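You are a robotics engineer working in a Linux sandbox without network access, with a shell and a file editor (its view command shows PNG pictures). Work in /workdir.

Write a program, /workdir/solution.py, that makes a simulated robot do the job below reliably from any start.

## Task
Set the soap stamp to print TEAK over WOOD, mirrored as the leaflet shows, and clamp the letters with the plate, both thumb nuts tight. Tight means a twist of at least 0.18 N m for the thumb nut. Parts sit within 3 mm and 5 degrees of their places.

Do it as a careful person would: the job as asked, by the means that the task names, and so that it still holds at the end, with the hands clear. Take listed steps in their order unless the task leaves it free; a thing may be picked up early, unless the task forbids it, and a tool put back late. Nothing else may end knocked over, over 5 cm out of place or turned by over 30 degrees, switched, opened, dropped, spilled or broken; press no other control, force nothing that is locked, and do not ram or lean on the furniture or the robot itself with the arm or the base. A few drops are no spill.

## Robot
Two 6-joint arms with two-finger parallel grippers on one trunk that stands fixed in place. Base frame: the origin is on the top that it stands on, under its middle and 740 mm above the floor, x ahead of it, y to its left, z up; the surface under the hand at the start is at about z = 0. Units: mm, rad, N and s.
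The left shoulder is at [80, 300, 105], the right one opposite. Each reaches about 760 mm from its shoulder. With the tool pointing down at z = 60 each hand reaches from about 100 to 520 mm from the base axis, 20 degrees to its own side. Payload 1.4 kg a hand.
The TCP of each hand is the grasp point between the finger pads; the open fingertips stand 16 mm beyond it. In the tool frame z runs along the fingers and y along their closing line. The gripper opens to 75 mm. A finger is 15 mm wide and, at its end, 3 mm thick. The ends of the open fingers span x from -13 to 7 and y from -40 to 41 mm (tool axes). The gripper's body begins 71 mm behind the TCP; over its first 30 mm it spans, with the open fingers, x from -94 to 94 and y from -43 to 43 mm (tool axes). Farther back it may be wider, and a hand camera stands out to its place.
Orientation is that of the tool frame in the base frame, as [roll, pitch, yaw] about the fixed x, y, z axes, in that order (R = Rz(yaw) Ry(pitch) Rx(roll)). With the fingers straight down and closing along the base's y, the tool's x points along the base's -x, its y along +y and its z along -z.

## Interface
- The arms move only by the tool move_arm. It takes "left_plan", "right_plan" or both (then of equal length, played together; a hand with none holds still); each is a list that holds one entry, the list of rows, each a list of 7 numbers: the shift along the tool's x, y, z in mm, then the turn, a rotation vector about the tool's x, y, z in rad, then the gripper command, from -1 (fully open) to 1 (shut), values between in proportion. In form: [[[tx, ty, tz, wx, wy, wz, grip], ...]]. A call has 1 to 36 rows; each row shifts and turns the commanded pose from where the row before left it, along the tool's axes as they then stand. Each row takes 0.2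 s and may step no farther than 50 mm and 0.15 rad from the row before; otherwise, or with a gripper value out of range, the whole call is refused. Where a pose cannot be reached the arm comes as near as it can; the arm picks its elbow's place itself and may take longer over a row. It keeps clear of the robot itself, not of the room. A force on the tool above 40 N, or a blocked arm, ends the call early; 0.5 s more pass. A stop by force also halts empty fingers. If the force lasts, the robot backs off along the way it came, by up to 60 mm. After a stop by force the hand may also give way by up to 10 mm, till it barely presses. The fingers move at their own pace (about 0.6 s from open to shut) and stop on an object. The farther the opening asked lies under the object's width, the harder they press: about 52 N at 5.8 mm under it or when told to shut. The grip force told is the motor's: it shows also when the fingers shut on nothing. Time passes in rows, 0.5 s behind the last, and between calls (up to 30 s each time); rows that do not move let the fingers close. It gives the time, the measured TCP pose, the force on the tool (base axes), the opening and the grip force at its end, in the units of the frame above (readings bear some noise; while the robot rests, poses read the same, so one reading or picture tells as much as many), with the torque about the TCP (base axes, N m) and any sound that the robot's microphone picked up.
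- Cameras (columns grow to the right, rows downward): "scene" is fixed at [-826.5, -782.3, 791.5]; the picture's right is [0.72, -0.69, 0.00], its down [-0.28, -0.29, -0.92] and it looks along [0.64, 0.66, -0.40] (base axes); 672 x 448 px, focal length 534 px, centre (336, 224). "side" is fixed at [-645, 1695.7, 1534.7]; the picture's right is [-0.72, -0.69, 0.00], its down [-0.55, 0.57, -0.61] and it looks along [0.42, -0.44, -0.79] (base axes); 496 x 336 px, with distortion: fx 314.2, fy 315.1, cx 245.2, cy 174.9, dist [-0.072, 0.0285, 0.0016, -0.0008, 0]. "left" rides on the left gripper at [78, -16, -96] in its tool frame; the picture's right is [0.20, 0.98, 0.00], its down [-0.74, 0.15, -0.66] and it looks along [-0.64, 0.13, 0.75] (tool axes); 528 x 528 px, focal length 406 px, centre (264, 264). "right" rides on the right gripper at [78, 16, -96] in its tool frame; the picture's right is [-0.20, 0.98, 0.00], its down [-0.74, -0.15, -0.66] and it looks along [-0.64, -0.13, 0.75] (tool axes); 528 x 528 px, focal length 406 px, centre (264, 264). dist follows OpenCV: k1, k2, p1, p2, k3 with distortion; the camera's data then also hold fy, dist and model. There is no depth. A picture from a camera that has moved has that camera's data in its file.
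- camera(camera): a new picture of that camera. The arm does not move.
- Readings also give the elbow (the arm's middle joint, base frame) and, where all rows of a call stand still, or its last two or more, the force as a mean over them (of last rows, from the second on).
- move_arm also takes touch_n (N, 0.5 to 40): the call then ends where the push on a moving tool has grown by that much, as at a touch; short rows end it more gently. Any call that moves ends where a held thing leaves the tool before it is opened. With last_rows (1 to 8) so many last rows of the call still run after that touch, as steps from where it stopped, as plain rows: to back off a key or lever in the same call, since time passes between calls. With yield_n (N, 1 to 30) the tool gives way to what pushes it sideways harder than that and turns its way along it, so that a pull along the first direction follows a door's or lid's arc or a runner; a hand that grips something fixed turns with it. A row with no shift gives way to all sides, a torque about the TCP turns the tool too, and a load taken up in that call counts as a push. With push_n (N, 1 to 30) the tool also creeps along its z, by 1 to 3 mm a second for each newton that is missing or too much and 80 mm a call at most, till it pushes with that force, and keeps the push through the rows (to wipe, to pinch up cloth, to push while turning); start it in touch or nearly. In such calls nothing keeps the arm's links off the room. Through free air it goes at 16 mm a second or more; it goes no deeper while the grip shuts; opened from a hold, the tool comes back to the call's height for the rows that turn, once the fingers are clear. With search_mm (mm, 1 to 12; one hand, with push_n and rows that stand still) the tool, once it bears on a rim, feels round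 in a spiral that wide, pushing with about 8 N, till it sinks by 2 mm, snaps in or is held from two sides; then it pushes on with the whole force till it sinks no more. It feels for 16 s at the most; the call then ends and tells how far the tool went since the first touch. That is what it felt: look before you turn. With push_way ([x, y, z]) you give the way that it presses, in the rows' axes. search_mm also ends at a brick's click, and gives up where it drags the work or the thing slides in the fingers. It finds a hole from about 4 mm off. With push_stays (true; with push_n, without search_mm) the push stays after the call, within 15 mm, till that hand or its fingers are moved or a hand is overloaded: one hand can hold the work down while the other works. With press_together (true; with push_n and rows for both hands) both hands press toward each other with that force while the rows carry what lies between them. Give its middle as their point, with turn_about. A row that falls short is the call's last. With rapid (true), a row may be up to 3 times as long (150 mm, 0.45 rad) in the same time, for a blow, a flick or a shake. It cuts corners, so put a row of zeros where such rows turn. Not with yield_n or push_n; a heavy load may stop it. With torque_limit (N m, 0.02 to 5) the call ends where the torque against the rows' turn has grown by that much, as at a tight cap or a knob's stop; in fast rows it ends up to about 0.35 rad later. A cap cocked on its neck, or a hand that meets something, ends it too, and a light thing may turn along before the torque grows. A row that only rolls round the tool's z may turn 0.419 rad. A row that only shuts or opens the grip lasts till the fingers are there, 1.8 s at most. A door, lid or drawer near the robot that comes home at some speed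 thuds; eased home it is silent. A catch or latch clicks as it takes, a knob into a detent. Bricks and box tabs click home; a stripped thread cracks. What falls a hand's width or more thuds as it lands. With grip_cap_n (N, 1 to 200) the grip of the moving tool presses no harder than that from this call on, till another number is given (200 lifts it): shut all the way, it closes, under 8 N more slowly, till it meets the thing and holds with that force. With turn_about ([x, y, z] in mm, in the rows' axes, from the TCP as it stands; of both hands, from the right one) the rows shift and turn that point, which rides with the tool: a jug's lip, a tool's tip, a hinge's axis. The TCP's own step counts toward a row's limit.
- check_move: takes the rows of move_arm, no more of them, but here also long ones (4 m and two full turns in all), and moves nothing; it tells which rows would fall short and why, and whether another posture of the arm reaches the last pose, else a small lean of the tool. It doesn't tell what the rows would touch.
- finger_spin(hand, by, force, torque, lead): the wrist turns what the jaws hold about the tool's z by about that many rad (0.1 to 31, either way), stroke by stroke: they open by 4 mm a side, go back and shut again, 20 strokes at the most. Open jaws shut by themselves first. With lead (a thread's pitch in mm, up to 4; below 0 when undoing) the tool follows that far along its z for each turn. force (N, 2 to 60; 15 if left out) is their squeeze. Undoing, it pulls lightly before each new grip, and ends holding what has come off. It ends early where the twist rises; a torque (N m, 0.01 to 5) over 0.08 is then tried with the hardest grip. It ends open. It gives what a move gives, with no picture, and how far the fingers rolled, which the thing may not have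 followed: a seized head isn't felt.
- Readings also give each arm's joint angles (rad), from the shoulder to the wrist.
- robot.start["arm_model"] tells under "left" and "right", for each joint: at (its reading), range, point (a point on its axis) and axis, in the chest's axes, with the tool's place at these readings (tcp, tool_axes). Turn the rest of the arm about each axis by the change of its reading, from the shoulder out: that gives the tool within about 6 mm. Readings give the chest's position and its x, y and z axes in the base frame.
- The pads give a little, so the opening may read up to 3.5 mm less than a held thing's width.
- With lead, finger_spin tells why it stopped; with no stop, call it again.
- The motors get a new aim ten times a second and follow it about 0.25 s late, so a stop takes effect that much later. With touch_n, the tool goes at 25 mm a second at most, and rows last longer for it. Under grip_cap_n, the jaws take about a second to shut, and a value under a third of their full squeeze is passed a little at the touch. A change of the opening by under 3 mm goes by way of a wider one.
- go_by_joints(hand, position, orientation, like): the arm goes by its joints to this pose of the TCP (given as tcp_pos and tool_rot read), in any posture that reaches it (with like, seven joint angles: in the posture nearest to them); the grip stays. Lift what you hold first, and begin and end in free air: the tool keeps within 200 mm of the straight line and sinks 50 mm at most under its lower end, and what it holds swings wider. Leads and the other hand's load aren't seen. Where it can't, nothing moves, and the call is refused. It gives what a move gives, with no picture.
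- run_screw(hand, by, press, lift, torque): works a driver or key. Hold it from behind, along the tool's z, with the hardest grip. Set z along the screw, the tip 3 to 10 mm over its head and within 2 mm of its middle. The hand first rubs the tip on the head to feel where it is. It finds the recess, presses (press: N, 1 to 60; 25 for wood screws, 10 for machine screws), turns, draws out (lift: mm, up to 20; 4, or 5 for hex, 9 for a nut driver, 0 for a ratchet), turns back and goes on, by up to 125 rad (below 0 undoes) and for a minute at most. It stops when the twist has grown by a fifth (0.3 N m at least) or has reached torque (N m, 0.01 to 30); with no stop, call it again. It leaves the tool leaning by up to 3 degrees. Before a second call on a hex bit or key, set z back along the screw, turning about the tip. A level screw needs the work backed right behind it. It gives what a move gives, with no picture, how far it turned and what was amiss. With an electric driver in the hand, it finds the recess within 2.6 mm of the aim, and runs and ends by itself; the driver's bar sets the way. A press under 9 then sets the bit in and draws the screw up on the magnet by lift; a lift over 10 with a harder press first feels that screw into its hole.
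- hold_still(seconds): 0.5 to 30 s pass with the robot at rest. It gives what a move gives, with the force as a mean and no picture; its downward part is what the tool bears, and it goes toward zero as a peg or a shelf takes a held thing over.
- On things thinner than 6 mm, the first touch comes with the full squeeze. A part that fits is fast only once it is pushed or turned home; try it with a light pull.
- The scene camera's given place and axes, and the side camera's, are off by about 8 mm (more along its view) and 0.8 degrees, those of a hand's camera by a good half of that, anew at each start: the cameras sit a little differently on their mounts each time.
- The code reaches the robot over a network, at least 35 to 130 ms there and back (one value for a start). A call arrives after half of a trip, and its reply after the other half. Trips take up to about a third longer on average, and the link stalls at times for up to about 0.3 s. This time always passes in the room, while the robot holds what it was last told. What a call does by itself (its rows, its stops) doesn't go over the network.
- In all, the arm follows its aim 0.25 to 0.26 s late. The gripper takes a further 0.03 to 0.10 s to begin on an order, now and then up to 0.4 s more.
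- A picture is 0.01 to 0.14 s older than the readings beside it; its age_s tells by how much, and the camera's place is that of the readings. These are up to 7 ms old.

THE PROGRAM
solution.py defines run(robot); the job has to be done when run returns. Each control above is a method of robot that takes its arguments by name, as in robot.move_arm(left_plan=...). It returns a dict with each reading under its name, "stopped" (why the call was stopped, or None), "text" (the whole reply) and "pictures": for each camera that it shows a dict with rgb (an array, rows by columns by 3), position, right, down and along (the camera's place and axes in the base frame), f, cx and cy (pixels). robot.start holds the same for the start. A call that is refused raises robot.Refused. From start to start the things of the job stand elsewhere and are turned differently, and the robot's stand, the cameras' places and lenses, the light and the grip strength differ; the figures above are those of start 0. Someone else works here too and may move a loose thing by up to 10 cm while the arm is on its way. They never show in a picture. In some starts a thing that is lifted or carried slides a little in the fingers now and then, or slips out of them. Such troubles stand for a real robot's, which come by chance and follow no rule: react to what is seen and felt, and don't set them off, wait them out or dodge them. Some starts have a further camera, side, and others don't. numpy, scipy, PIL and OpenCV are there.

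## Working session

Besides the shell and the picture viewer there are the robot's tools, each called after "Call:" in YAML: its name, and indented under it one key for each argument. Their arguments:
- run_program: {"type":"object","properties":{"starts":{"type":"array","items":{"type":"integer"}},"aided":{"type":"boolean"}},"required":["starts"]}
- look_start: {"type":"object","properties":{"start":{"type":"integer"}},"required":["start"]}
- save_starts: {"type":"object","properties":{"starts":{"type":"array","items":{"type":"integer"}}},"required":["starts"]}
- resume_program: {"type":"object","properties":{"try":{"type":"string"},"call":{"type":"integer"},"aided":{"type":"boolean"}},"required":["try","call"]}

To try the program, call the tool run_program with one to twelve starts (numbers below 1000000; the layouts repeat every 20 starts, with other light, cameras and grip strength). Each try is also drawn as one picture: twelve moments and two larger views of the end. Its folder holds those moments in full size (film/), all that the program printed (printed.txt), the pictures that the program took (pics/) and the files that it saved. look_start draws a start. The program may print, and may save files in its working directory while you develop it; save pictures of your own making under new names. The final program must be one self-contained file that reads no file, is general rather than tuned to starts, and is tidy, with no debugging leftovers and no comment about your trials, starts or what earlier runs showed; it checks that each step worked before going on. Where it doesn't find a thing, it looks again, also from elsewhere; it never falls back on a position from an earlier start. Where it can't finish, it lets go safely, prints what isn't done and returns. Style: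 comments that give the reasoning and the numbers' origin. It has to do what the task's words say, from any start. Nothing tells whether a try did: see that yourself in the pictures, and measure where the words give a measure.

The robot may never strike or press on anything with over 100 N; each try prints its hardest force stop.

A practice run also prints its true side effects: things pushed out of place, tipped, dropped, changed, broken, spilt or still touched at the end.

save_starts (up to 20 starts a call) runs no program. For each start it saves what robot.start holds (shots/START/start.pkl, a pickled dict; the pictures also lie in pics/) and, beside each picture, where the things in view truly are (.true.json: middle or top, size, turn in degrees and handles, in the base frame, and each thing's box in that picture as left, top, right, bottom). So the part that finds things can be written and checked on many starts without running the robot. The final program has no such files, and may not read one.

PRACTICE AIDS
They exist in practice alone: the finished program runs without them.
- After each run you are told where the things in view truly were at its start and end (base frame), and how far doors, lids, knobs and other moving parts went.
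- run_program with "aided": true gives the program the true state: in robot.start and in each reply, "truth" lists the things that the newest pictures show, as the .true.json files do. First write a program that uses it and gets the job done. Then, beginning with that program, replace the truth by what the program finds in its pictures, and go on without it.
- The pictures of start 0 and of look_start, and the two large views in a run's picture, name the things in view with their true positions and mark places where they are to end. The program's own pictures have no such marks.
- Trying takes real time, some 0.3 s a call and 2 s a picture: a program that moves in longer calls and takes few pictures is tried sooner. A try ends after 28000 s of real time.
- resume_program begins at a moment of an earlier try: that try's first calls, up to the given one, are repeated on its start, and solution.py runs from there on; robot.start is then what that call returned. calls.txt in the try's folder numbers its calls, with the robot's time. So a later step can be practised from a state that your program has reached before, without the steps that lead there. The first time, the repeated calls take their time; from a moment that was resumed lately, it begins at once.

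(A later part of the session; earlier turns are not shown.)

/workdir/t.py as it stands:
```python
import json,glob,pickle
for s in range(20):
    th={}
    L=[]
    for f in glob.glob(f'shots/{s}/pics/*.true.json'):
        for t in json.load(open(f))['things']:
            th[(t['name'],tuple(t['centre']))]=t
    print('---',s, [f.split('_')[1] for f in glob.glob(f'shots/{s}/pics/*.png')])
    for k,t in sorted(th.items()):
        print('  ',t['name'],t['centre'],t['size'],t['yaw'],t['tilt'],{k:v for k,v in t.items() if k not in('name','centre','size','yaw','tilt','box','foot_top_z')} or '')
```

```bash
cd /workdir; python3 t.py | tail -n +131; python3 -c "
import pickle,cv2,numpy as np
for s in (0,1,2,3):
    d=pickle.load(open(f'shots/{s}/start.pkl','rb'))
    im=d['pictures']['scene']['rgb'][:,:,::-1]
    cv2.imwrite(f'pics/sc{s}.png',cv2.resize(im,None,fx=2,fy=2,interpolation=cv2.INTER_CUBIC))
"
```

```text
   letter t block [373.0, -207.0, 26.0] [15.0, 20.0, 34.0] 142.0 0 
   letter w block [294.0, 282.0, 26.0] [15.0, 20.0, 34.0] 153.0 0 
   stamp board [317.0, 20.0, 10.0] [850.0, 300.0, 19.0] -90.0 0 
   thumb nut [216.0, 237.0, 17.0] [28.0, 28.0, 16.0] -59.0 0 
   thumb nut [312.0, -341.0, 17.0] [28.0, 28.0, 16.0] 53.0 0 
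   type holder [347.0, 20.0, 24.0] [184.0, 72.0, 30.0] -90.0 0 
--- 8 ['scene.png', 'left.png', 'right.png', 'side.png']
   keeper plate [282.0, -30.0, 22.0] [180.0, 58.0, 5.0] -90.0 0 
   letter a block [338.0, -277.0, 26.0] [15.0, 20.0, 34.0] 50.0 0 
   letter d block [356.0, -195.0, 26.0] [15.0, 20.0, 34.0] 81.0 0 
   letter e block [485.0, 149.0, 26.0] [15.0, 20.0, 34.0] -131.0 0 
   letter i block [387.0, 245.0, 26.0] [15.0, 20.0, 34.0] 90.0 0 
   letter k block [459.0, -34.0, 26.0] [15.0, 20.0, 34.0] -125.0 0 
   letter l block [452.0, 190.0, 26.0] [15.0, 20.0, 34.0] -90.0 0 
   letter n block [452.0, -305.0, 26.0] [15.0, 20.0, 34.0] -90.0 0 
   letter o block [265.0, 100.0, 26.0] [15.0, 20.0, 34.0] 167.0 0 
   letter o block [338.0, -345.0, 26.0] [15.0, 20.0, 34.0] 124.0 0 
   letter t block [171.0, -108.0, 17.0] [15.0, 20.0, 34.0] 163.0 0 
   letter w block [654.0, 206.0, 17.0] [15.0, 20.0, 34.0] 108.0 0 
   stamp board [367.0, -30.0, 10.0] [850.0, 300.0, 19.0] -90.0 0 
   thumb nut [206.0, -169.0, 11.0] [28.0, 28.0, 16.0] 112.0 40 
   thumb nut [435.0, 284.0, 17.0] [28.0, 28.0, 16.0] 142.0 0 
   type holder [397.0, -30.0, 24.0] [184.0, 72.0, 30.0] -90.0 0 
--- 9 ['scene.png', 'left.png', 'right.png', 'side.png']
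   keeper plate [232.0, -30.0, 22.0] [180.0, 58.0, 5.0] -90.0 0 
   leaflet [582.0, -30.0, 133.0] [420.0, 193.0, 265.0] -90.0 0 
   letter a block [173.0, -121.0, 26.0] [15.0, 20.0, 34.0] 17.0 0 
   letter d block [418.0, -45.0, 26.0] [15.0, 20.0, 34.0] 57.0 0 
   letter e block [101.0, -53.0, 17.0] [15.0, 20.0, 34.0] 120.0 0 
   letter i block [337.0, 245.0, 26.0] [15.0, 20.0, 34.0] 90.0 0 
   letter k block [174.0, 148.0, 26.0] [15.0, 20.0, 34.0] 103.0 0 
   letter l block [402.0, 190.0, 26.0] [15.0, 20.0, 34.0] -90.0 0 
   letter n block [402.0, -305.0, 26.0] [15.0, 20.0, 34.0] -90.0 0 
   letter o block [532.0, 221.0, 17.0] [15.0, 20.0, 34.0] 154.0 0 
   letter w block [298.0, 203.0, 26.0] [15.0, 20.0, 34.0] -178.0 0 
   stamp board [317.0, -30.0, 10.0] [850.0, 300.0, 19.0] -90.0 0 
   thumb nut [256.0, -329.0, 17.0] [28.0, 28.0, 16.0] 63.0 0 
   thumb nut [407.0, 112.0, 17.0] [28.0, 28.0, 16.0] -115.0 0 
   type holder [347.0, -30.0, 24.0] [184.0, 72.0, 30.0] -90.0 0 
--- 10 ['scene.png', 'left.png', 'right.png', 'side.png']
   keeper plate [362.0, -175.0, 22.0] [180.0, 58.0, 5.0] -45.0 0 
   leaflet [609.0, 72.0, 133.0] [420.0, 193.0, 265.0] -45.0 0 
   letter a block [450.0, -266.0, 26.0] [15.0, 20.0, 34.0] -59.0 0 
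   letter d block [476.0, 13.0, 26.0] [15.0, 20.0, 34.0] 80.0 0 
   letter i block [242.0, 93.0, 26.0] [15.0, 20.0, 34.0] 135.0 0 
   letter k block [190.0, 63.0, 26.0] [15.0, 20.0, 34.0] -107.0 0 
   letter l block [327.0, 100.0, 26.0] [15.0, 20.0, 34.0] -45.0 0 
   letter n block [677.0, -250.0, 26.0] [15.0, 20.0, 34.0] -45.0 0 
   letter o block [405.0, 219.0, 17.0] [15.0, 20.0, 34.0] -89.0 0 
   letter o block [555.0, -310.0, 26.0] [15.0, 20.0, 34.0] -96.0 0 
   letter t block [364.0, -248.0, 26.0] [15.0, 20.0, 34.0] 38.0 0 
   letter w block [202.0, 124.0, 26.0] [15.0, 20.0, 34.0] -106.0 0 
   stamp board [422.0, -115.0, 10.0] [850.0, 300.0, 19.0] -45.0 0 
   thumb nut [405.0, -308.0, 17.0] [28.0, 28.0, 16.0] -33.0 0 
   type holder [443.0, -94.0, 24.0] [184.0, 72.0, 30.0] -45.0 0 
--- 11 ['scene.png', 'left.png', 'right.png', 'side.png']
   keeper plate [282.0, 70.0, 22.0] [180.0, 58.0, 5.0] -90.0 0 
   leaflet [632.0, 70.0, 133.0] [420.0, 193.0, 265.0] -90.0 0 
   letter a block [369.0, -298.0, 26.0] [15.0, 20.0, 34.0] 135.0 0 
   letter d block [307.0, -145.0, 26.0] [15.0, 20.0, 34.0] -99.0 0 
   letter e block [310.0, -50.0, 26.0] [15.0, 20.0, 34.0] 63.0 0 
   letter i block [387.0, 345.0, 26.0] [15.0, 20.0, 34.0] 90.0 0 
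   letter k block [506.0, 0.0, 26.0] [15.0, 20.0, 34.0] -94.0 0 
   letter l block [452.0, 290.0, 26.0] [15.0, 20.0, 34.0] -90.0 0 
   letter n block [452.0, -205.0, 26.0] [15.0, 20.0, 34.0] -90.0 0 
   letter o block [436.0, -152.0, 26.0] [15.0, 20.0, 34.0] 135.0 0 
   letter o block [633.0, 323.0, 17.0] [15.0, 20.0, 34.0] -61.0 0 
   letter t block [395.0, -146.0, 26.0] [15.0, 20.0, 34.0] 157.0 0 
   stamp board [367.0, 70.0, 10.0] [850.0, 300.0, 19.0] -90.0 0 
   thumb nut [319.0, 198.0, 17.0] [28.0, 28.0, 16.0] 160.0 0 
   thumb nut [457.0, 361.0, 17.0] [28.0, 28.0, 16.0] -161.0 0 
   type holder [397.0, 70.0, 24.0] [184.0, 72.0, 30.0] -90.0 0 
--- 12 ['scene.png', 'left.png', 'right.png', 'side.png']
   keeper plate [232.0, 120.0, 22.0] [180.0, 58.0, 5.0] -90.0 0 
   leaflet [582.0, 120.0, 133.0] [420.0, 193.0, 265.0] -90.0 0 
   letter a block [298.0, -141.0, 26.0] [15.0, 20.0, 34.0] 121.0 0 
   letter d block [447.0, 164.0, 26.0] [15.0, 20.0, 34.0] 9.0 0 
   letter e block [150.0, 152.0, 17.0] [15.0, 20.0, 34.0] 122.0 0 
   letter i block [337.0, 395.0, 26.0] [15.0, 20.0, 34.0] 90.0 0 
   letter l block [402.0, 340.0, 26.0] [15.0, 20.0, 34.0] -90.0 0 
   letter n block [402.0, -155.0, 26.0] [15.0, 20.0, 34.0] -90.0 0 
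   letter o block [260.0, -74.0, 26.0] [15.0, 20.0, 34.0] 103.0 0 
   letter o block [457.0, 34.0, 26.0] [15.0, 20.0, 34.0] 150.0 0 
   letter t block [434.0, -159.0, 26.0] [15.0, 20.0, 34.0] -168.0 0 
   letter w block [427.0, 125.0, 26.0] [15.0, 20.0, 34.0] -71.0 0 
   stamp board [317.0, 120.0, 10.0] [850.0, 300.0, 19.0] -90.0 0 
   thumb nut [208.0, -85.0, 17.0] [28.0, 28.0, 16.0] 81.0 0 
   thumb nut [280.0, 353.0, 17.0] [28.0, 28.0, 16.0] 33.0 0 
   type holder [347.0, 120.0, 24.0] [184.0, 72.0, 30.0] -90.0 0 
--- 13 ['scene.png', 'left.png', 'right.png', 'side.png']
   keeper plate [282.0, -30.0, 22.0] [180.0, 58.0, 5.0] -90.0 0 
   letter a block [336.0, -291.0, 26.0] [15.0, 20.0, 34.0] -141.0 0 
   letter d block [422.0, -177.0, 26.0] [15.0, 20.0, 34.0] 103.0 0 
   letter e block [408.0, 123.0, 26.0] [15.0, 20.0, 34.0] -174.0 0 
   letter i block [387.0, 245.0, 26.0] [15.0, 20.0, 34.0] 90.0 0 
   letter k block [465.0, 311.0, 26.0] [15.0, 20.0, 34.0] 9.0 0 
   letter l block [452.0, 190.0, 26.0] [15.0, 20.0, 34.0] -90.0 0 
   letter n block [452.0, -305.0, 26.0] [15.0, 20.0, 34.0] -90.0 0 
   letter o block [220.0, 9.0, 26.0] [15.0, 20.0, 34.0] 168.0 0 
   letter o block [383.0, -269.0, 26.0] [15.0, 20.0, 34.0] -105.0 0 
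   letter t block [204.0, -167.0, 17.0] [15.0, 20.0, 34.0] -160.0 0 
   letter w block [391.0, 289.0, 26.0] [15.0, 20.0, 34.0] 38.0 0 
   stamp board [367.0, -30.0, 10.0] [850.0, 300.0, 19.0] -90.0 0 
   thumb nut [289.0, -274.0, 17.0] [28.0, 28.0, 16.0] 140.0 0 
   thumb nut [374.0, 186.0, 17.0] [28.0, 28.0, 16.0] 140.0 0 
   type holder [397.0, -30.0, 24.0] [184.0, 72.0, 30.0] -90.0 0 
--- 14 ['scene.png', 'left.png', 'right.png', 'side.png']
   keeper plate [282.0, -80.0, 22.0] [180.0, 58.0, 5.0] -90.0 0 
   letter a block [482.0, -238.0, 26.0] [15.0, 20.0, 34.0] -142.0 0 
   letter d block [319.0, -211.0, 26.0] [15.0, 20.0, 34.0] 54.0 0 
   letter e block [442.0, -218.0, 26.0] [15.0, 20.0, 34.0] 33.0 0 
   letter i block [387.0, 195.0, 26.0] [15.0, 20.0, 34.0] 90.0 0 
   letter k block [471.0, 197.0, 26.0] [15.0, 20.0, 34.0] -155.0 0 
   letter l block [452.0, 140.0, 26.0] [15.0, 20.0, 34.0] -90.0 0 
   letter n block [452.0, -355.0, 26.0] [15.0, 20.0, 34.0] -90.0 0 
   letter o block [180.0, -161.0, 9.0] [15.0, 20.0, 34.0] 63.0 97 
   letter o block [516.0, 175.0, 26.0] [15.0, 20.0, 34.0] 12.0 0 
   letter t block [139.0, -132.0, 17.0] [15.0, 20.0, 34.0] 24.0 0 
   letter w block [362.0, 228.0, 26.0] [15.0, 20.0, 34.0] 101.0 0 
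   stamp board [367.0, -80.0, 10.0] [850.0, 300.0, 19.0] -90.0 0 
   thumb nut [335.0, 137.0, 17.0] [28.0, 28.0, 16.0] 171.0 0 
   thumb nut [480.0, -397.0, 17.0] [28.0, 28.0, 16.0] -26.0 0 
   type holder [397.0, -80.0, 24.0] [184.0, 72.0, 30.0] -90.0 0 
--- 15 ['scene.png', 'left.png', 'right.png', 'side.png']
   keeper plate [282.0, -30.0, 22.0] [180.0, 58.0, 5.0] -90.0 0 
   letter a block [289.0, -221.0, 26.0] [15.0, 20.0, 34.0] 119.0 0 
   letter d block [378.0, -350.0, 26.0] [15.0, 20.0, 34.0] 62.0 0 
   letter e block [359.0, 282.0, 26.0] [15.0, 20.0, 34.0] -137.0 0 
   letter i block [387.0, 245.0, 26.0] [15.0, 20.0, 34.0] 90.0 0 
   letter k block [529.0, 307.0, 17.0] [15.0, 20.0, 34.0] -24.0 0 
   letter l block [452.0, 190.0, 26.0] [15.0, 20.0, 34.0] -90.0 0 
   letter n block [452.0, -305.0, 26.0] [15.0, 20.0, 34.0] -90.0 0 
   letter o block [274.0, 171.0, 26.0] [15.0, 20.0, 34.0] -118.0 0 
   letter o block [502.0, -325.0, 26.0] [15.0, 20.0, 34.0] -110.0 0 
   letter t block [491.0, -86.0, 26.0] [15.0, 20.0, 34.0] -127.0 0 
   letter w block [459.0, 65.0, 26.0] [15.0, 20.0, 34.0] 103.0 0 
   stamp board [367.0, -30.0, 10.0] [850.0, 300.0, 19.0] -90.0 0 
   thumb nut [209.0, -18.0, 12.0] [28.0, 28.0, 16.0] 24.0 51 
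   thumb nut [491.0, 218.0, 17.0] [28.0, 28.0, 16.0] 6.0 0 
   type holder [397.0, -30.0, 24.0] [184.0, 72.0, 30.0] -90.0 0 
--- 16 ['scene.png', 'left.png', 'right.png', 'side.png']
   keeper plate [282.0, -80.0, 22.0] [180.0, 58.0, 5.0] -90.0 0 
   letter a block [493.0, -167.0, 26.0] [15.0, 20.0, 34.0] 92.0 0 
   letter d block [492.0, -380.0, 26.0] [15.0, 20.0, 34.0] 158.0 0 
   letter e block [386.0, 150.0, 26.0] [15.0, 20.0, 34.0] -131.0 0 
   letter i block [387.0, 195.0, 26.0] [15.0, 20.0, 34.0] 90.0 0 
   letter k block [479.0, -20.0, 26.0] [15.0, 20.0, 34.0] -58.0 0 
   letter l block [452.0, 140.0, 26.0] [15.0, 20.0, 34.0] -90.0 0 
   letter n block [452.0, -355.0, 26.0] [15.0, 20.0, 34.0] -90.0 0 
   letter o block [314.0, -217.0, 26.0] [15.0, 20.0, 34.0] -112.0 0 
   letter o block [382.0, 237.0, 26.0] [15.0, 20.0, 34.0] -128.0 0 
   letter t block [373.0, -291.0, 26.0] [15.0, 20.0, 34.0] 61.0 0 
   letter w block [192.0, 62.0, 8.0] [15.0, 20.0, 34.0] -24.0 90 
   stamp board [367.0, -80.0, 10.0] [850.0, 300.0, 19.0] -90.0 0 
   thumb nut [239.0, -266.0, 17.0] [28.0, 28.0, 16.0] 46.0 0 
   thumb nut [333.0, 178.0, 17.0] [28.0, 28.0, 16.0] 177.0 0 
   type holder [397.0, -80.0, 24.0] [184.0, 72.0, 30.0] -90.0 0 
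--- 17 ['scene.png', 'left.png', 'right.png', 'side.png']
   keeper plate [282.0, 70.0, 22.0] [180.0, 58.0, 5.0] -90.0 0 
   leaflet [632.0, 70.0, 133.0] [420.0, 193.0, 265.0] -90.0 0 
   letter a block [224.0, -23.0, 26.0] [15.0, 20.0, 34.0] -172.0 0 
   letter d block [429.0, -253.0, 26.0] [15.0, 20.0, 34.0] 1.0 0 
   letter i block [387.0, 345.0, 26.0] [15.0, 20.0, 34.0] 90.0 0 
   letter k block [236.0, 202.0, 26.0] [15.0, 20.0, 34.0] -48.0 0 
   letter l block [452.0, 290.0, 26.0] [15.0, 20.0, 34.0] -90.0 0 
   letter n block [452.0, -205.0, 26.0] [15.0, 20.0, 34.0] -90.0 0 
   letter o block [342.0, -191.0, 26.0] [15.0, 20.0, 34.0] 177.0 0 
   letter o block [470.0, 367.0, 26.0] [15.0, 20.0, 34.0] 68.0 0 
   letter t block [421.0, -96.0, 26.0] [15.0, 20.0, 34.0] 150.0 0 
   letter w block [376.0, 289.0, 26.0] [15.0, 20.0, 34.0] 57.0 0 
   stamp board [367.0, 70.0, 10.0] [850.0, 300.0, 19.0] -90.0 0 
   thumb nut [291.0, -201.0, 17.0] [28.0, 28.0, 16.0] -115.0 0 
   thumb nut [359.0, 245.0, 17.0] [28.0, 28.0, 16.0] -139.0 0 
   type holder [397.0, 70.0, 24.0] [184.0, 72.0, 30.0] -90.0 0 
--- 18 ['scene.png', 'left.png', 'right.png', 'side.png']
   keeper plate [282.0, 70.0, 22.0] [180.0, 58.0, 5.0] -90.0 0 
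   letter a block [461.0, -96.0, 26.0] [15.0, 20.0, 34.0] -65.0 0 
   letter d block [531.0, -183.0, 17.0] [15.0, 20.0, 34.0] 163.0 0 
   letter e block [510.0, 340.0, 26.0] [15.0, 20.0, 34.0] -101.0 0 
   letter i block [387.0, 345.0, 26.0] [15.0, 20.0, 34.0] 90.0 0 
   letter k block [242.0, 257.0, 26.0] [15.0, 20.0, 34.0] 84.0 0 
   letter l block [452.0, 290.0, 26.0] [15.0, 20.0, 34.0] -90.0 0 
   letter n block [452.0, -205.0, 26.0] [15.0, 20.0, 34.0] -90.0 0 
   letter o block [186.0, 27.0, 17.0] [15.0, 20.0, 34.0] 43.0 0 
   letter o block [322.0, -192.0, 26.0] [15.0, 20.0, 34.0] -101.0 0 
   letter t block [195.0, -145.0, 8.0] [15.0, 20.0, 34.0] 162.0 90 
   letter w block [490.0, 247.0, 26.0] [15.0, 20.0, 34.0] -60.0 0 
   stamp board [367.0, 70.0, 10.0] [850.0, 300.0, 19.0] -90.0 0 
   thumb nut [221.0, -72.0, 17.0] [28.0, 28.0, 16.0] 52.0 0 
   thumb nut [357.0, -248.0, 17.0] [28.0, 28.0, 16.0] -175.0 0 
   type holder [397.0, 70.0, 24.0] [184.0, 72.0, 30.0] -90.0 0 
--- 19 ['scene.png', 'left.png', 'right.png', 'side.png']
   keeper plate [282.0, 20.0, 22.0] [180.0, 58.0, 5.0] -90.0 0 
   letter a block [171.0, 36.0, 17.0] [15.0, 20.0, 34.0] -26.0 0 
   letter d block [232.0, -156.0, 26.0] [15.0, 20.0, 34.0] -87.0 0 
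   letter e block [410.0, 382.0, 26.0] [15.0, 20.0, 34.0] 151.0 0 
   letter i block [387.0, 295.0, 26.0] [15.0, 20.0, 34.0] 90.0 0 
   letter k block [382.0, 171.0, 26.0] [15.0, 20.0, 34.0] -168.0 0 
   letter l block [452.0, 240.0, 26.0] [15.0, 20.0, 34.0] -90.0 0 
   letter n block [452.0, -255.0, 26.0] [15.0, 20.0, 34.0] -90.0 0 
   letter o block [408.0, -106.0, 26.0] [15.0, 20.0, 34.0] 59.0 0 
   letter o block [422.0, 180.0, 26.0] [15.0, 20.0, 34.0] 75.0 0 
   letter t block [285.0, -196.0, 26.0] [15.0, 20.0, 34.0] 153.0 0 
   letter w block [549.0, 269.0, 9.0] [15.0, 20.0, 34.0] 58.0 97 
   stamp board [367.0, 20.0, 10.0] [850.0, 300.0, 19.0] -90.0 0 
   thumb nut [452.0, -147.0, 17.0] [28.0, 28.0, 16.0] -34.0 0 
   thumb nut [493.0, 208.0, 17.0] [28.0, 28.0, 16.0] -67.0 0 
   type holder [397.0, 20.0, 24.0] [184.0, 72.0, 30.0] -90.0 0 
```

View /workdir/pics/sc0.png

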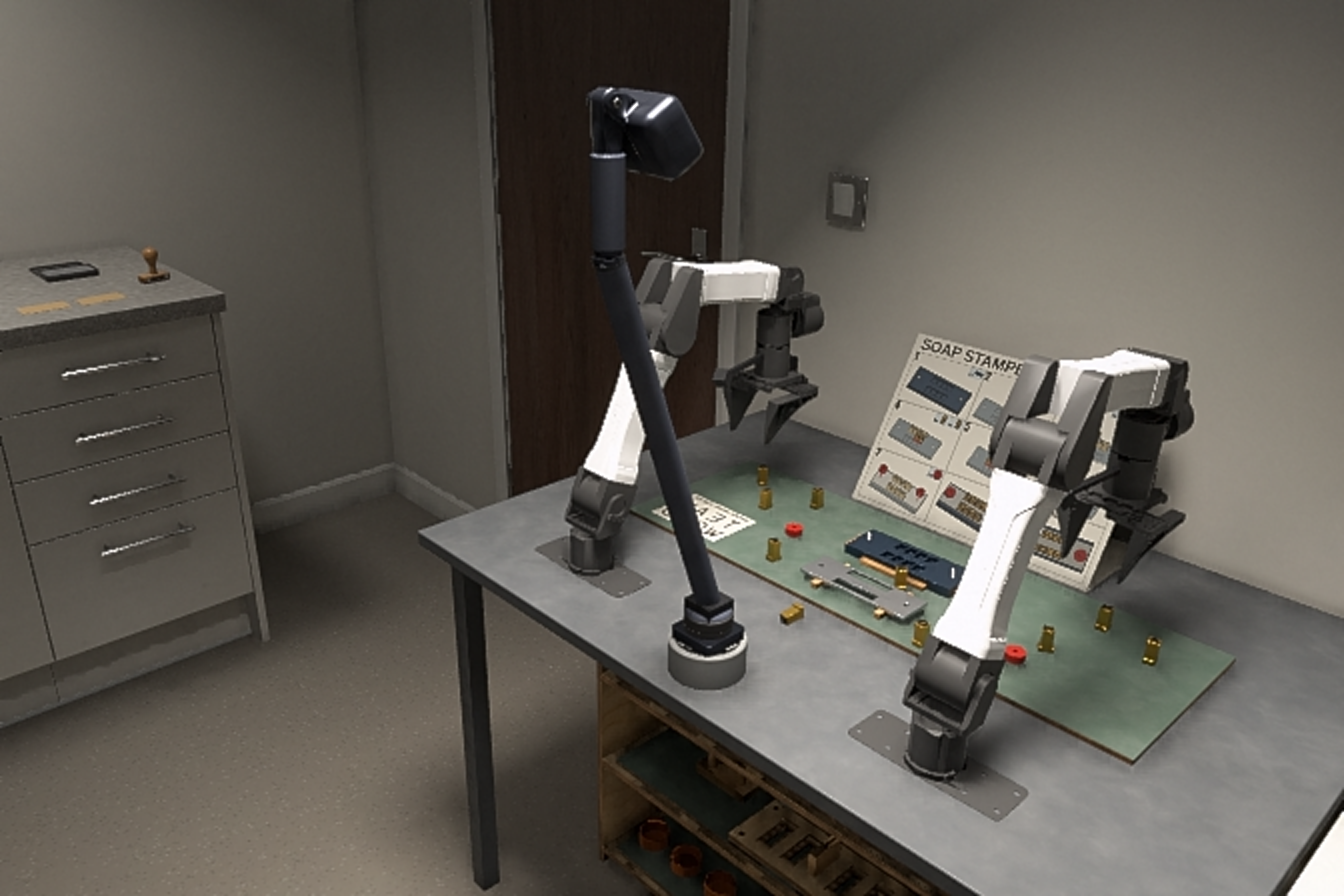

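View /workdir/pics/sc1.png

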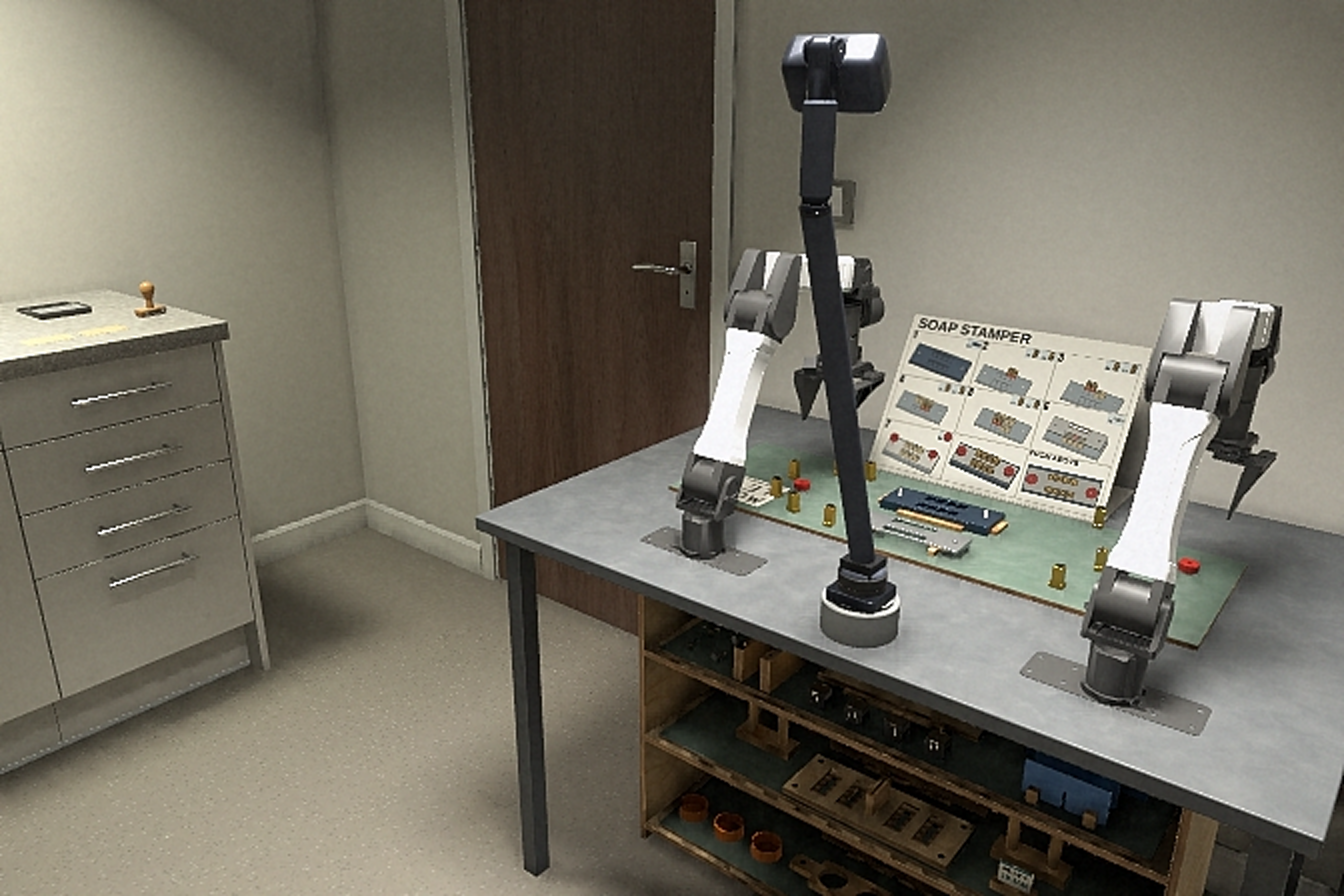

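```bash
cd /workdir; mkdir -p dev; cat > dev/base.py <<'E'
import numpy as np, cv2, pickle, time
from scipy.spatial.transform import Rotation as Rot
np.set_printoptions(precision=2,suppress=True,linewidth=160)
def rpy(a): return Rot.from_euler('xyz',a).as_matrix()
def rv(v): return Rot.from_rotvec(v).as_matrix()
def lg(R): return Rot.from_matrix(R).as_rotvec()
def Rz(a): return rv([0,0,a])
def Ry(a): return rv([0,a,0])
def Rx(a): return rv([a,0,0])
DOWN=np.diag([-1.,1,-1])
D=np.radians
class Arm:
    def __init__(s,robot,side):
        s.r=robot;s.side=side;s.g=-1.;s.up(robot.start);s.cp,s.cR=s.p.copy(),s.R.copy()
    def up(s,o):
        s.o=o;s.p=np.array(o[s.side+'_tcp_pos']);s.R=rpy(o[s.side+'_tool_rot']);s.f=np.array(o[s.side+'_ft_force']);s.w=o[s.side+'_width'];s.q=np.array(o[s.side+'_joint angles'])
    def rows(s,p,R,g,step=30,astep=0.13,n=1):
        n=max(n,int(np.ceil(np.linalg.norm(p-s.cp)/step)),int(np.ceil(np.linalg.norm(lg(s.cR.T@R))/astep)))
        w=lg(s.cR.T@R)/n;d=(p-s.cp)/n;Rc=s.cR.copy();out=[]
        for i in range(n):
            out.append([*map(float,Rc.T@d),*map(float,w),float(g)]);Rc=Rc@rv(w)
        return out
    def go(s,p,R=None,g=None,step=30,n=1,**k):
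        p=np.array(p,float);R=s.cR if R is None else R
        if g is not None: s.g=g
        rows=s.rows(p,R,s.g,step,n=n)
        for i in range(0,len(rows),36):
            o=s.r.move_arm(**{s.side+'_plan':[rows[i:i+36]]},**k)
        s.up(o);s.cp,s.cR=p,R
        print(s.side,'t',o['time'],'cmd',p,'err',s.p-p,np.degrees(lg(s.R@R.T)),'f',s.f,'w',s.w,'stop',o['stopped'],list(o.get('pictures',{}).keys()))
        return o
    def pic(s):
        o=s.r.camera(camera=s.side);return o['pictures'][s.side]
E
cat > dev/e1.py <<'E'
def run(robot):
    R=Arm(robot,'right');L=Arm(robot,'left')
    o=R.go([400,-200,200]);print(o['text'])
    R.go([420,-60,250],Ry(D(-35))@DOWN);R.pic()
    R.go([520,-130,200],Ry(D(-35))@DOWN);R.pic()
    R.go([500,-130,130],Ry(D(-35))@DOWN);R.pic()
    R.go([500,-20,130],Ry(D(-35))@DOWN);R.pic()
    R.go([500,80,130],Ry(D(-35))@DOWN);R.pic()
    R.go([520,80,220],Ry(D(-35))@DOWN);R.pic()
    R.go([420,-30,130],DOWN);R.pic()
    R.go([420,-30,80],DOWN);R.pic()
    R.go([310,-30,80],DOWN);R.pic()
    R.go([330,-30,110],Ry(D(25))@DOWN);R.pic()
    R.go([330,-30,200],Ry(D(25))@DOWN);R.pic()
    o=R.go([330,-30,200],g=1,n=4);R.pic()
    print(o['text'])
E
cat dev/base.py dev/e1.py > solution.py
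```

```text
(no output)
```

Call:
run_program:
  starts: [0]
  aided: true

```text
start 0: the program ran to its end; ended at 18 s after 25 calls; force stops 1, the hardest at 46 N; side effects: st holder is still touched; picture: runs/003_start0/film.png
truly, at the start (base frame, mm): letter t block middle [346.0, -278.0, 26.0], turned 33.0 degrees; letter e block middle [165.0, 0.0, 9.0], turned -94.0 degrees; letter a block middle [421.0, -383.0, 26.0], turned -78.0 degrees; letter k block middle [336.0, -57.0, 26.0], turned -48.0 degrees; letter w block middle [264.0, 120.0, 26.0], turned 81.0 degrees; letter o block middle [235.0, -161.0, 26.0], turned 84.0 degrees; letter o block middle [452.0, 311.0, 26.0], turned 144.0 degrees; keeper plate middle [282.0, -30.0, 22.0], turned -90.0 degrees; thumb nut middle [345.0, 149.0, 17.0], turned -12.0 degrees; thumb nut middle [291.0, -264.0, 17.0], turned -5.0 degrees; letter n block middle [452.0, -305.0, 26.0], turned -90.0 degrees; letter i block middle [387.0, 245.0, 26.0], turned 90.0 degrees; letter l block middle [452.0, 190.0, 26.0], turned -90.0 degrees; type holder middle [397.0, -30.0, 24.0], turned -90.0 degrees; stamp board middle [367.0, -30.0, 10.0], turned -90.0 degrees; leaflet middle [632.0, -30.0, 133.0], turned -90.0 degrees
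truly, at the end (base frame, mm): letter t block middle [346.0, -278.0, 26.0], turned 33.0 degrees; letter e block middle [165.0, 0.0, 9.0], turned -94.0 degrees; letter a block middle [421.0, -383.0, 26.0], turned -78.0 degrees; letter k block middle [336.0, -57.0, 26.0], turned -48.0 degrees; letter w block middle [264.0, 120.0, 26.0], turned 81.0 degrees; letter o block middle [235.0, -161.0, 26.0], turned 84.0 degrees; letter o block middle [452.0, 311.0, 26.0], turned 145.0 degrees; letter d block middle [307.0, -222.0, 26.0], turned 123.0 degrees; keeper plate middle [282.0, -30.0, 22.0], turned -90.0 degrees; thumb nut middle [345.0, 149.0, 17.0], turned -12.0 degrees; thumb nut middle [291.0, -264.0, 17.0], turned -5.0 degrees; type holder middle [397.0, -29.0, 24.0], turned -90.0 degrees; stamp board middle [367.0, -30.0, 10.0], turned -90.0 degrees; letter i block middle [387.0, 245.0, 26.0], turned 90.0 degrees; letter l block middle [452.0, 190.0, 26.0], turned -90.0 degrees; letter n block middle [452.0, -305.0, 26.0], turned -90.0 degrees
 [0.1, 0.0, 105.1]
chest axes: [[1.0, 0.0, 0.0], [0.0, 1.0, 0.0], [0.0, 0.0, 1.0]]
right t 2.8 cmd [420. -60. 250.] err [ -4.7 -64.7 -46. ] [ 0.07 -0.29  0.2 ] f [1.8 1.3 2. ] w 74.9 stop None []
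right t 4.4 cmd [ 520. -130.  200.] err [ -1.6 -69.1 -43.9] [-0.03 -0.41 -0.23] f [-3.  -0.5 -1.6] w 74.9 stop None []
right t 5.7 cmd [ 500. -130.  130.] err [ -2.4 -70.1 -46.9] [-0.03 -0.29  0.  ] f [2.5 0.1 0.6] w 74.9 stop None []
right t 7.1 cmd [500. -20. 130.] err [ -4.5 -67.6 -47.5] [ 0.17 -0.52  0.08] f [-2.6 -1.6 -0.8] w 74.9 stop None []
right t 8.6 cmd [500.  80. 130.] err [ -3.1 -66.4 -47.6] [ 0.17 -0.41  0.08] f [-3.2 -1.8 -1.1] w 74.9 stop None []
right t 9.8 cmd [520.  80. 220.] err [-10.7 -65.6 -74.4] [ 0.35 -0.87 -0.18] f [-0.4 -1.3 -0.1] w 74.9 stop None []
right t 11.7 cmd [420. -30. 130.] err [ -9.9 -68.5 -78. ] [-0.21 -0.57 -0.32] f [ 3.6  1.5 -0.2] w 74.9 stop None []
right t 12.8 cmd [420. -30.  80.] err [-13.3 -68.5 -58.6] [ 1.41 -0.   -0.09] f [ 4.4 -8.  32.9] w 74.5 stop None []
right t 14.0 cmd [310. -30.  80.] err [ 97.1 -67.1 -50.7] [ 1.95 -7.93 -1.04] f [-0.5 -5.7 14.8] w 74.9 stop stopped in row 3 (right hand): the force on the tool passed its limit at 46 N (the readings are from after the stop); the commanded pose is now the measured one []
right t 15.4 cmd [330. -30. 110.] err [ 80.2 -68.6 -67.2] [  1.94 -12.8   -1.16] f [-1.  -0.3 -0.2] w 74.9 stop None []
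right t 16.3 cmd [330. -30. 200.] err [  76.4  -69.1 -151.1] [  1.83 -12.69  -1.07] f [-1.4 -0.9 -0.2] w 74.9 stop None []
right t 18.3 cmd [330. -30. 200.] err [  75.4  -73.1 -149.5] [  1.1  -13.03  -0.58] f [3.2 0.4 1.4] w 4.3 stop None []
time: 18.3
left_tcp_pos: [398.7, 297.5, 131.5]
left_tool_rot: [-3.138, 0.002, -3.14]
left_ft_force: [0.2, 0.6, 0.0]
left_mean force: [0.06, -0.06, -0.03]
left_torque: [-0.01, 0.01, -0.01]
left_width: 74.9
left_grasp_force: 0.1
left_joint angles: [0.005, 0.436, 0.0, 1.265, 1.438, 1.567, 0.007]
left_elbow: [191.1, 298.9, 344.2]
right_tcp_pos: [405.4, -103.1, 50.5]
right_tool_rot: [3.121, -0.209, 3.138]
right_ft_force: [3.2, 0.4, 1.4]
right_mean force: [1.88, 0.08, 0.75]
right_torque: [-0.12, 0.03, 0.04]
right_width: 4.3
right_grasp_force: 51.9
right_joint angles: [0.429, 0.897, 0.0, 0.885, 1.541, 1.466, 0.424]
right_elbow: [266.0, -206.0, 270.0]
right joints allow a turn about the tool's z of: [1.571, -0.175]
chest position: [0.1, 0.0, 105.1]
chest axes: [[1.0, 0.0, 0.0], [0.0, 1.0, 0.0], [0.0, 0.0, 1.0]]
stops so far: 1, the hardest at 46 N
```

```bash
cd /workdir; head -30 runs/003_start0/printed.txt; cat runs/003_start0/calls.txt | head -30; ls runs/003_start0 runs/003_start0/pics
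```

```text
right t 1.0 cmd [ 400. -200.  200.] err [ -0.7 -65.3 -46.8] [ 0.   -0.11  0.18] f [-2.  -0.4 -0.7] w 74.9 stop None []
time: 1.0
left_tcp_pos: [398.6, 297.5, 131.5]
left_tool_rot: [-3.138, 0.002, -3.14]
left_ft_force: [-0.3, -0.4, -1.0]
left_torque: [0.01, 0.0, 0.01]
left_width: 74.9
left_grasp_force: 0.1
left_joint angles: [0.005, 0.436, 0.0, 1.265, 1.438, 1.567, 0.007]
left_elbow: [191.1, 298.9, 344.2]
right_tcp_pos: [399.3, -265.3, 153.2]
right_tool_rot: [3.136, 0.002, -3.14]
right_ft_force: [-2.0, -0.4, -0.7]
right_torque: [0.01, -0.01, 0.01]
right_width: 74.9
right_grasp_force: 0.0
right_joint angles: [0.087, 0.461, 0.0, 1.141, 1.536, 1.566, 0.087]
right_elbow: [197.0, -288.1, 342.0]
right hand out of reach, approached as far as the arm can: row 2 (row 2: joint 4 at its end (1 is at the shoulder); short by 22.0 mm and 0.0 rad)
right joints allow a turn about the tool's z of: [1.92, -2.269]
chest position: [0.1, 0.0, 105.1]
chest axes: [[1.0, 0.0, 0.0], [0.0, 1.0, 0.0], [0.0, 0.0, 1.0]]
right t 2.8 cmd [420. -60. 250.] err [ -4.7 -64.7 -46. ] [ 0.07 -0.29  0.2 ] f [1.8 1.3 2. ] w 74.9 stop None []
right t 4.4 cmd [ 520. -130.  200.] err [ -1.6 -69.1 -43.9] [-0.03 -0.41 -0.23] f [-3.  -0.5 -1.6] w 74.9 stop None []
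right t 5.7 cmd [ 500. -130.  130.] err [ -2.4 -70.1 -46.9] [-0.03 -0.29  0.  ] f [2.5 0.1 0.6] w 74.9 stop None []
right t 7.1 cmd [500. -20. 130.] err [ -4.5 -67.6 -47.5] [ 0.17 -0.52  0.08] f [-2.6 -1.6 -0.8] w 74.9 stop None []
right t 8.6 cmd [500.  80. 130.] err [ -3.1 -66.4 -47.6] [ 0.17 -0.41  0.08] f [-3.2 -1.8 -1.1] w 74.9 stop None []
right t 9.8 cmd [520.  80. 220.] err [-10.7 -65.6 -74.4] [ 0.35 -0.87 -0.18] f [-0.4 -1.3 -0.1] w 74.9 stop None []
right t 11.7 cmd [420. -30. 130.] err [ -9.9 -68.5 -78. ] [-0.21 -0.57 -0.32] f [ 3.6  1.5 -0.2] w 74.9 stop None []
right t 12.8 cmd [420. -30.  80.] err [-13.3 -68.5 -58.6] [ 1.41 -0.   -0.09] f [ 4.4 -8.  32.9] w 74.5 stop None []
1 1.0 s move_arm
2 2.8 s move_arm
3 2.9 s camera
4 4.4 s move_arm
5 4.5 s camera
6 5.7 s move_arm
7 5.8 s camera
8 7.1 s move_arm
9 7.2 s camera
10 8.6 s move_arm
11 8.6 s camera
12 9.8 s move_arm
13 9.9 s camera
14 11.7 s move_arm
15 11.8 s camera
16 12.8 s move_arm
17 12.9 s camera
18 14.0 s move_arm
19 14.1 s camera
20 15.4 s move_arm
21 15.5 s camera
22 16.3 s move_arm
23 16.4 s camera
24 18.3 s move_arm
25 18.4 s camera
runs/003_start0:
calls.txt
film
film.png
pics
printed.txt
solution.py

runs/003_start0/pics:
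000_left.json
000_left.png
000_right.json
000_right.png
000_scene.json
000_scene.png
000_side.json
000_side.png
003_right.json
003_right.png
005_right.json
005_right.png
008_right.json
008_right.png
010_right.json
010_right.png
012_right.json
012_right.png
014_right.json
014_right.png
017_right.json
017_right.png
019_right.json
019_right.png
021_right.json
021_right.png
023_right.json
023_right.png
025_right.json
025_right.png
028_right.json
028_right.png
```

View /workdir/runs/003_start0/film.png

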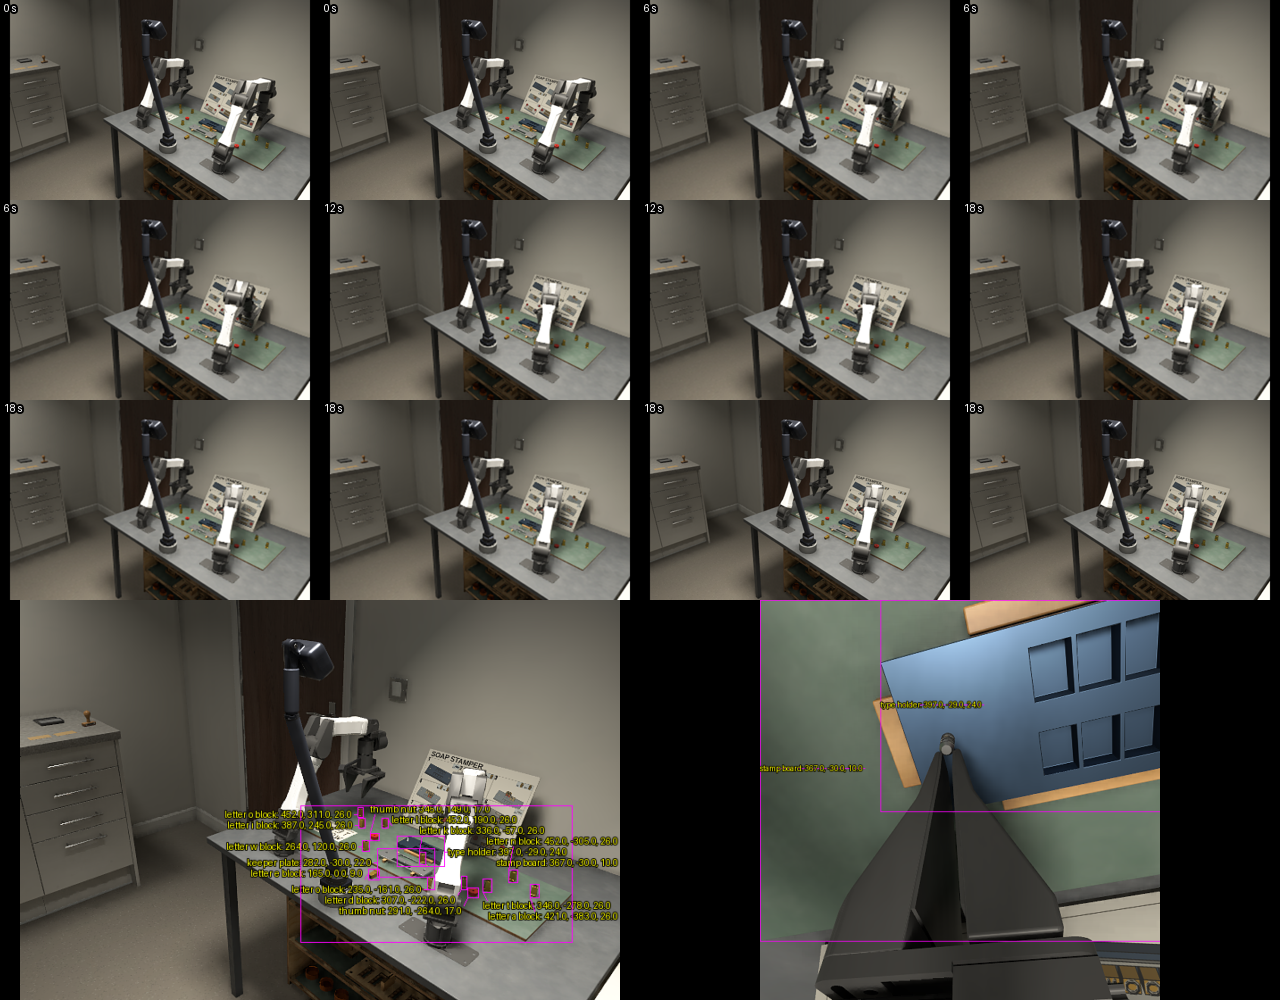

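```bash
cd /workdir; cat > dev/mont.py <<'E'
import sys,cv2,numpy as np
# mont.py out cols scale [r] files
out,cols,sc=sys.argv[1],int(sys.argv[2]),float(sys.argv[3]);fs=sys.argv[4:]
rot=fs[0]=='r'
if rot: fs=fs[1:]
ims=[]
for f in fs:
    im=cv2.imread(f)
    if rot: im=im[::-1,::-1].copy()
    im=cv2.resize(im,None,fx=sc,fy=sc,interpolation=cv2.INTER_CUBIC if sc>1 else cv2.INTER_AREA)
    cv2.putText(im,f.split('/')[-1][:-4],(3,14),0,0.45,(0,255,255),1)
    ims.append(im)
h=max(i.shape[0] for i in ims);w=max(i.shape[1] for i in ims)
rows=-(-len(ims)//cols);M=np.zeros((rows*h,cols*w,3),np.uint8)
for k,i in enumerate(ims): M[k//cols*h:k//cols*h+i.shape[0],k%cols*w:k%cols*w+i.shape[1]]=i
cv2.imwrite(out,M)
E
cd runs/003_start0/pics; python3 ../../../dev/mont.py /workdir/pics/m.png 3 1 r 003_right.png 005_right.png 008_right.png 010_right.png 012_right.png 014_right.png
```

```text
(no output)
```

View /workdir/pics/m.png

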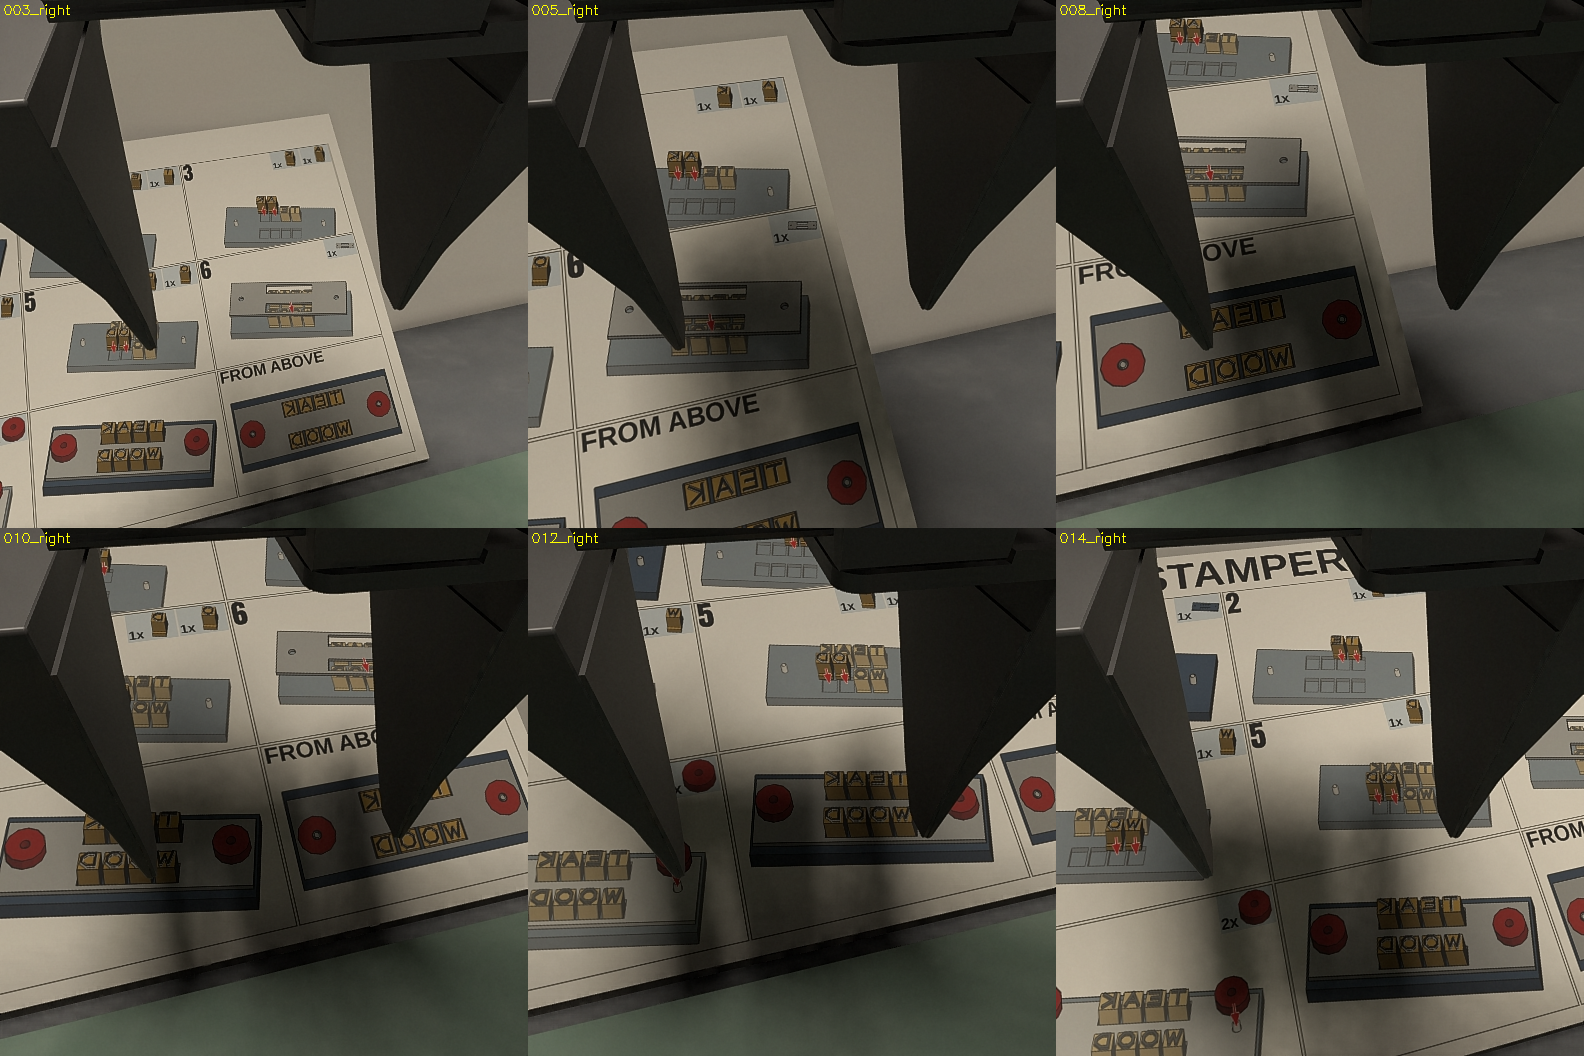

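```bash
cd /workdir/runs/003_start0/pics; python3 ../../../dev/mont.py /workdir/pics/m.png 2 1.4 r 017_right.png 019_right.png 021_right.png 028_right.png
```

```text
(no output)
```

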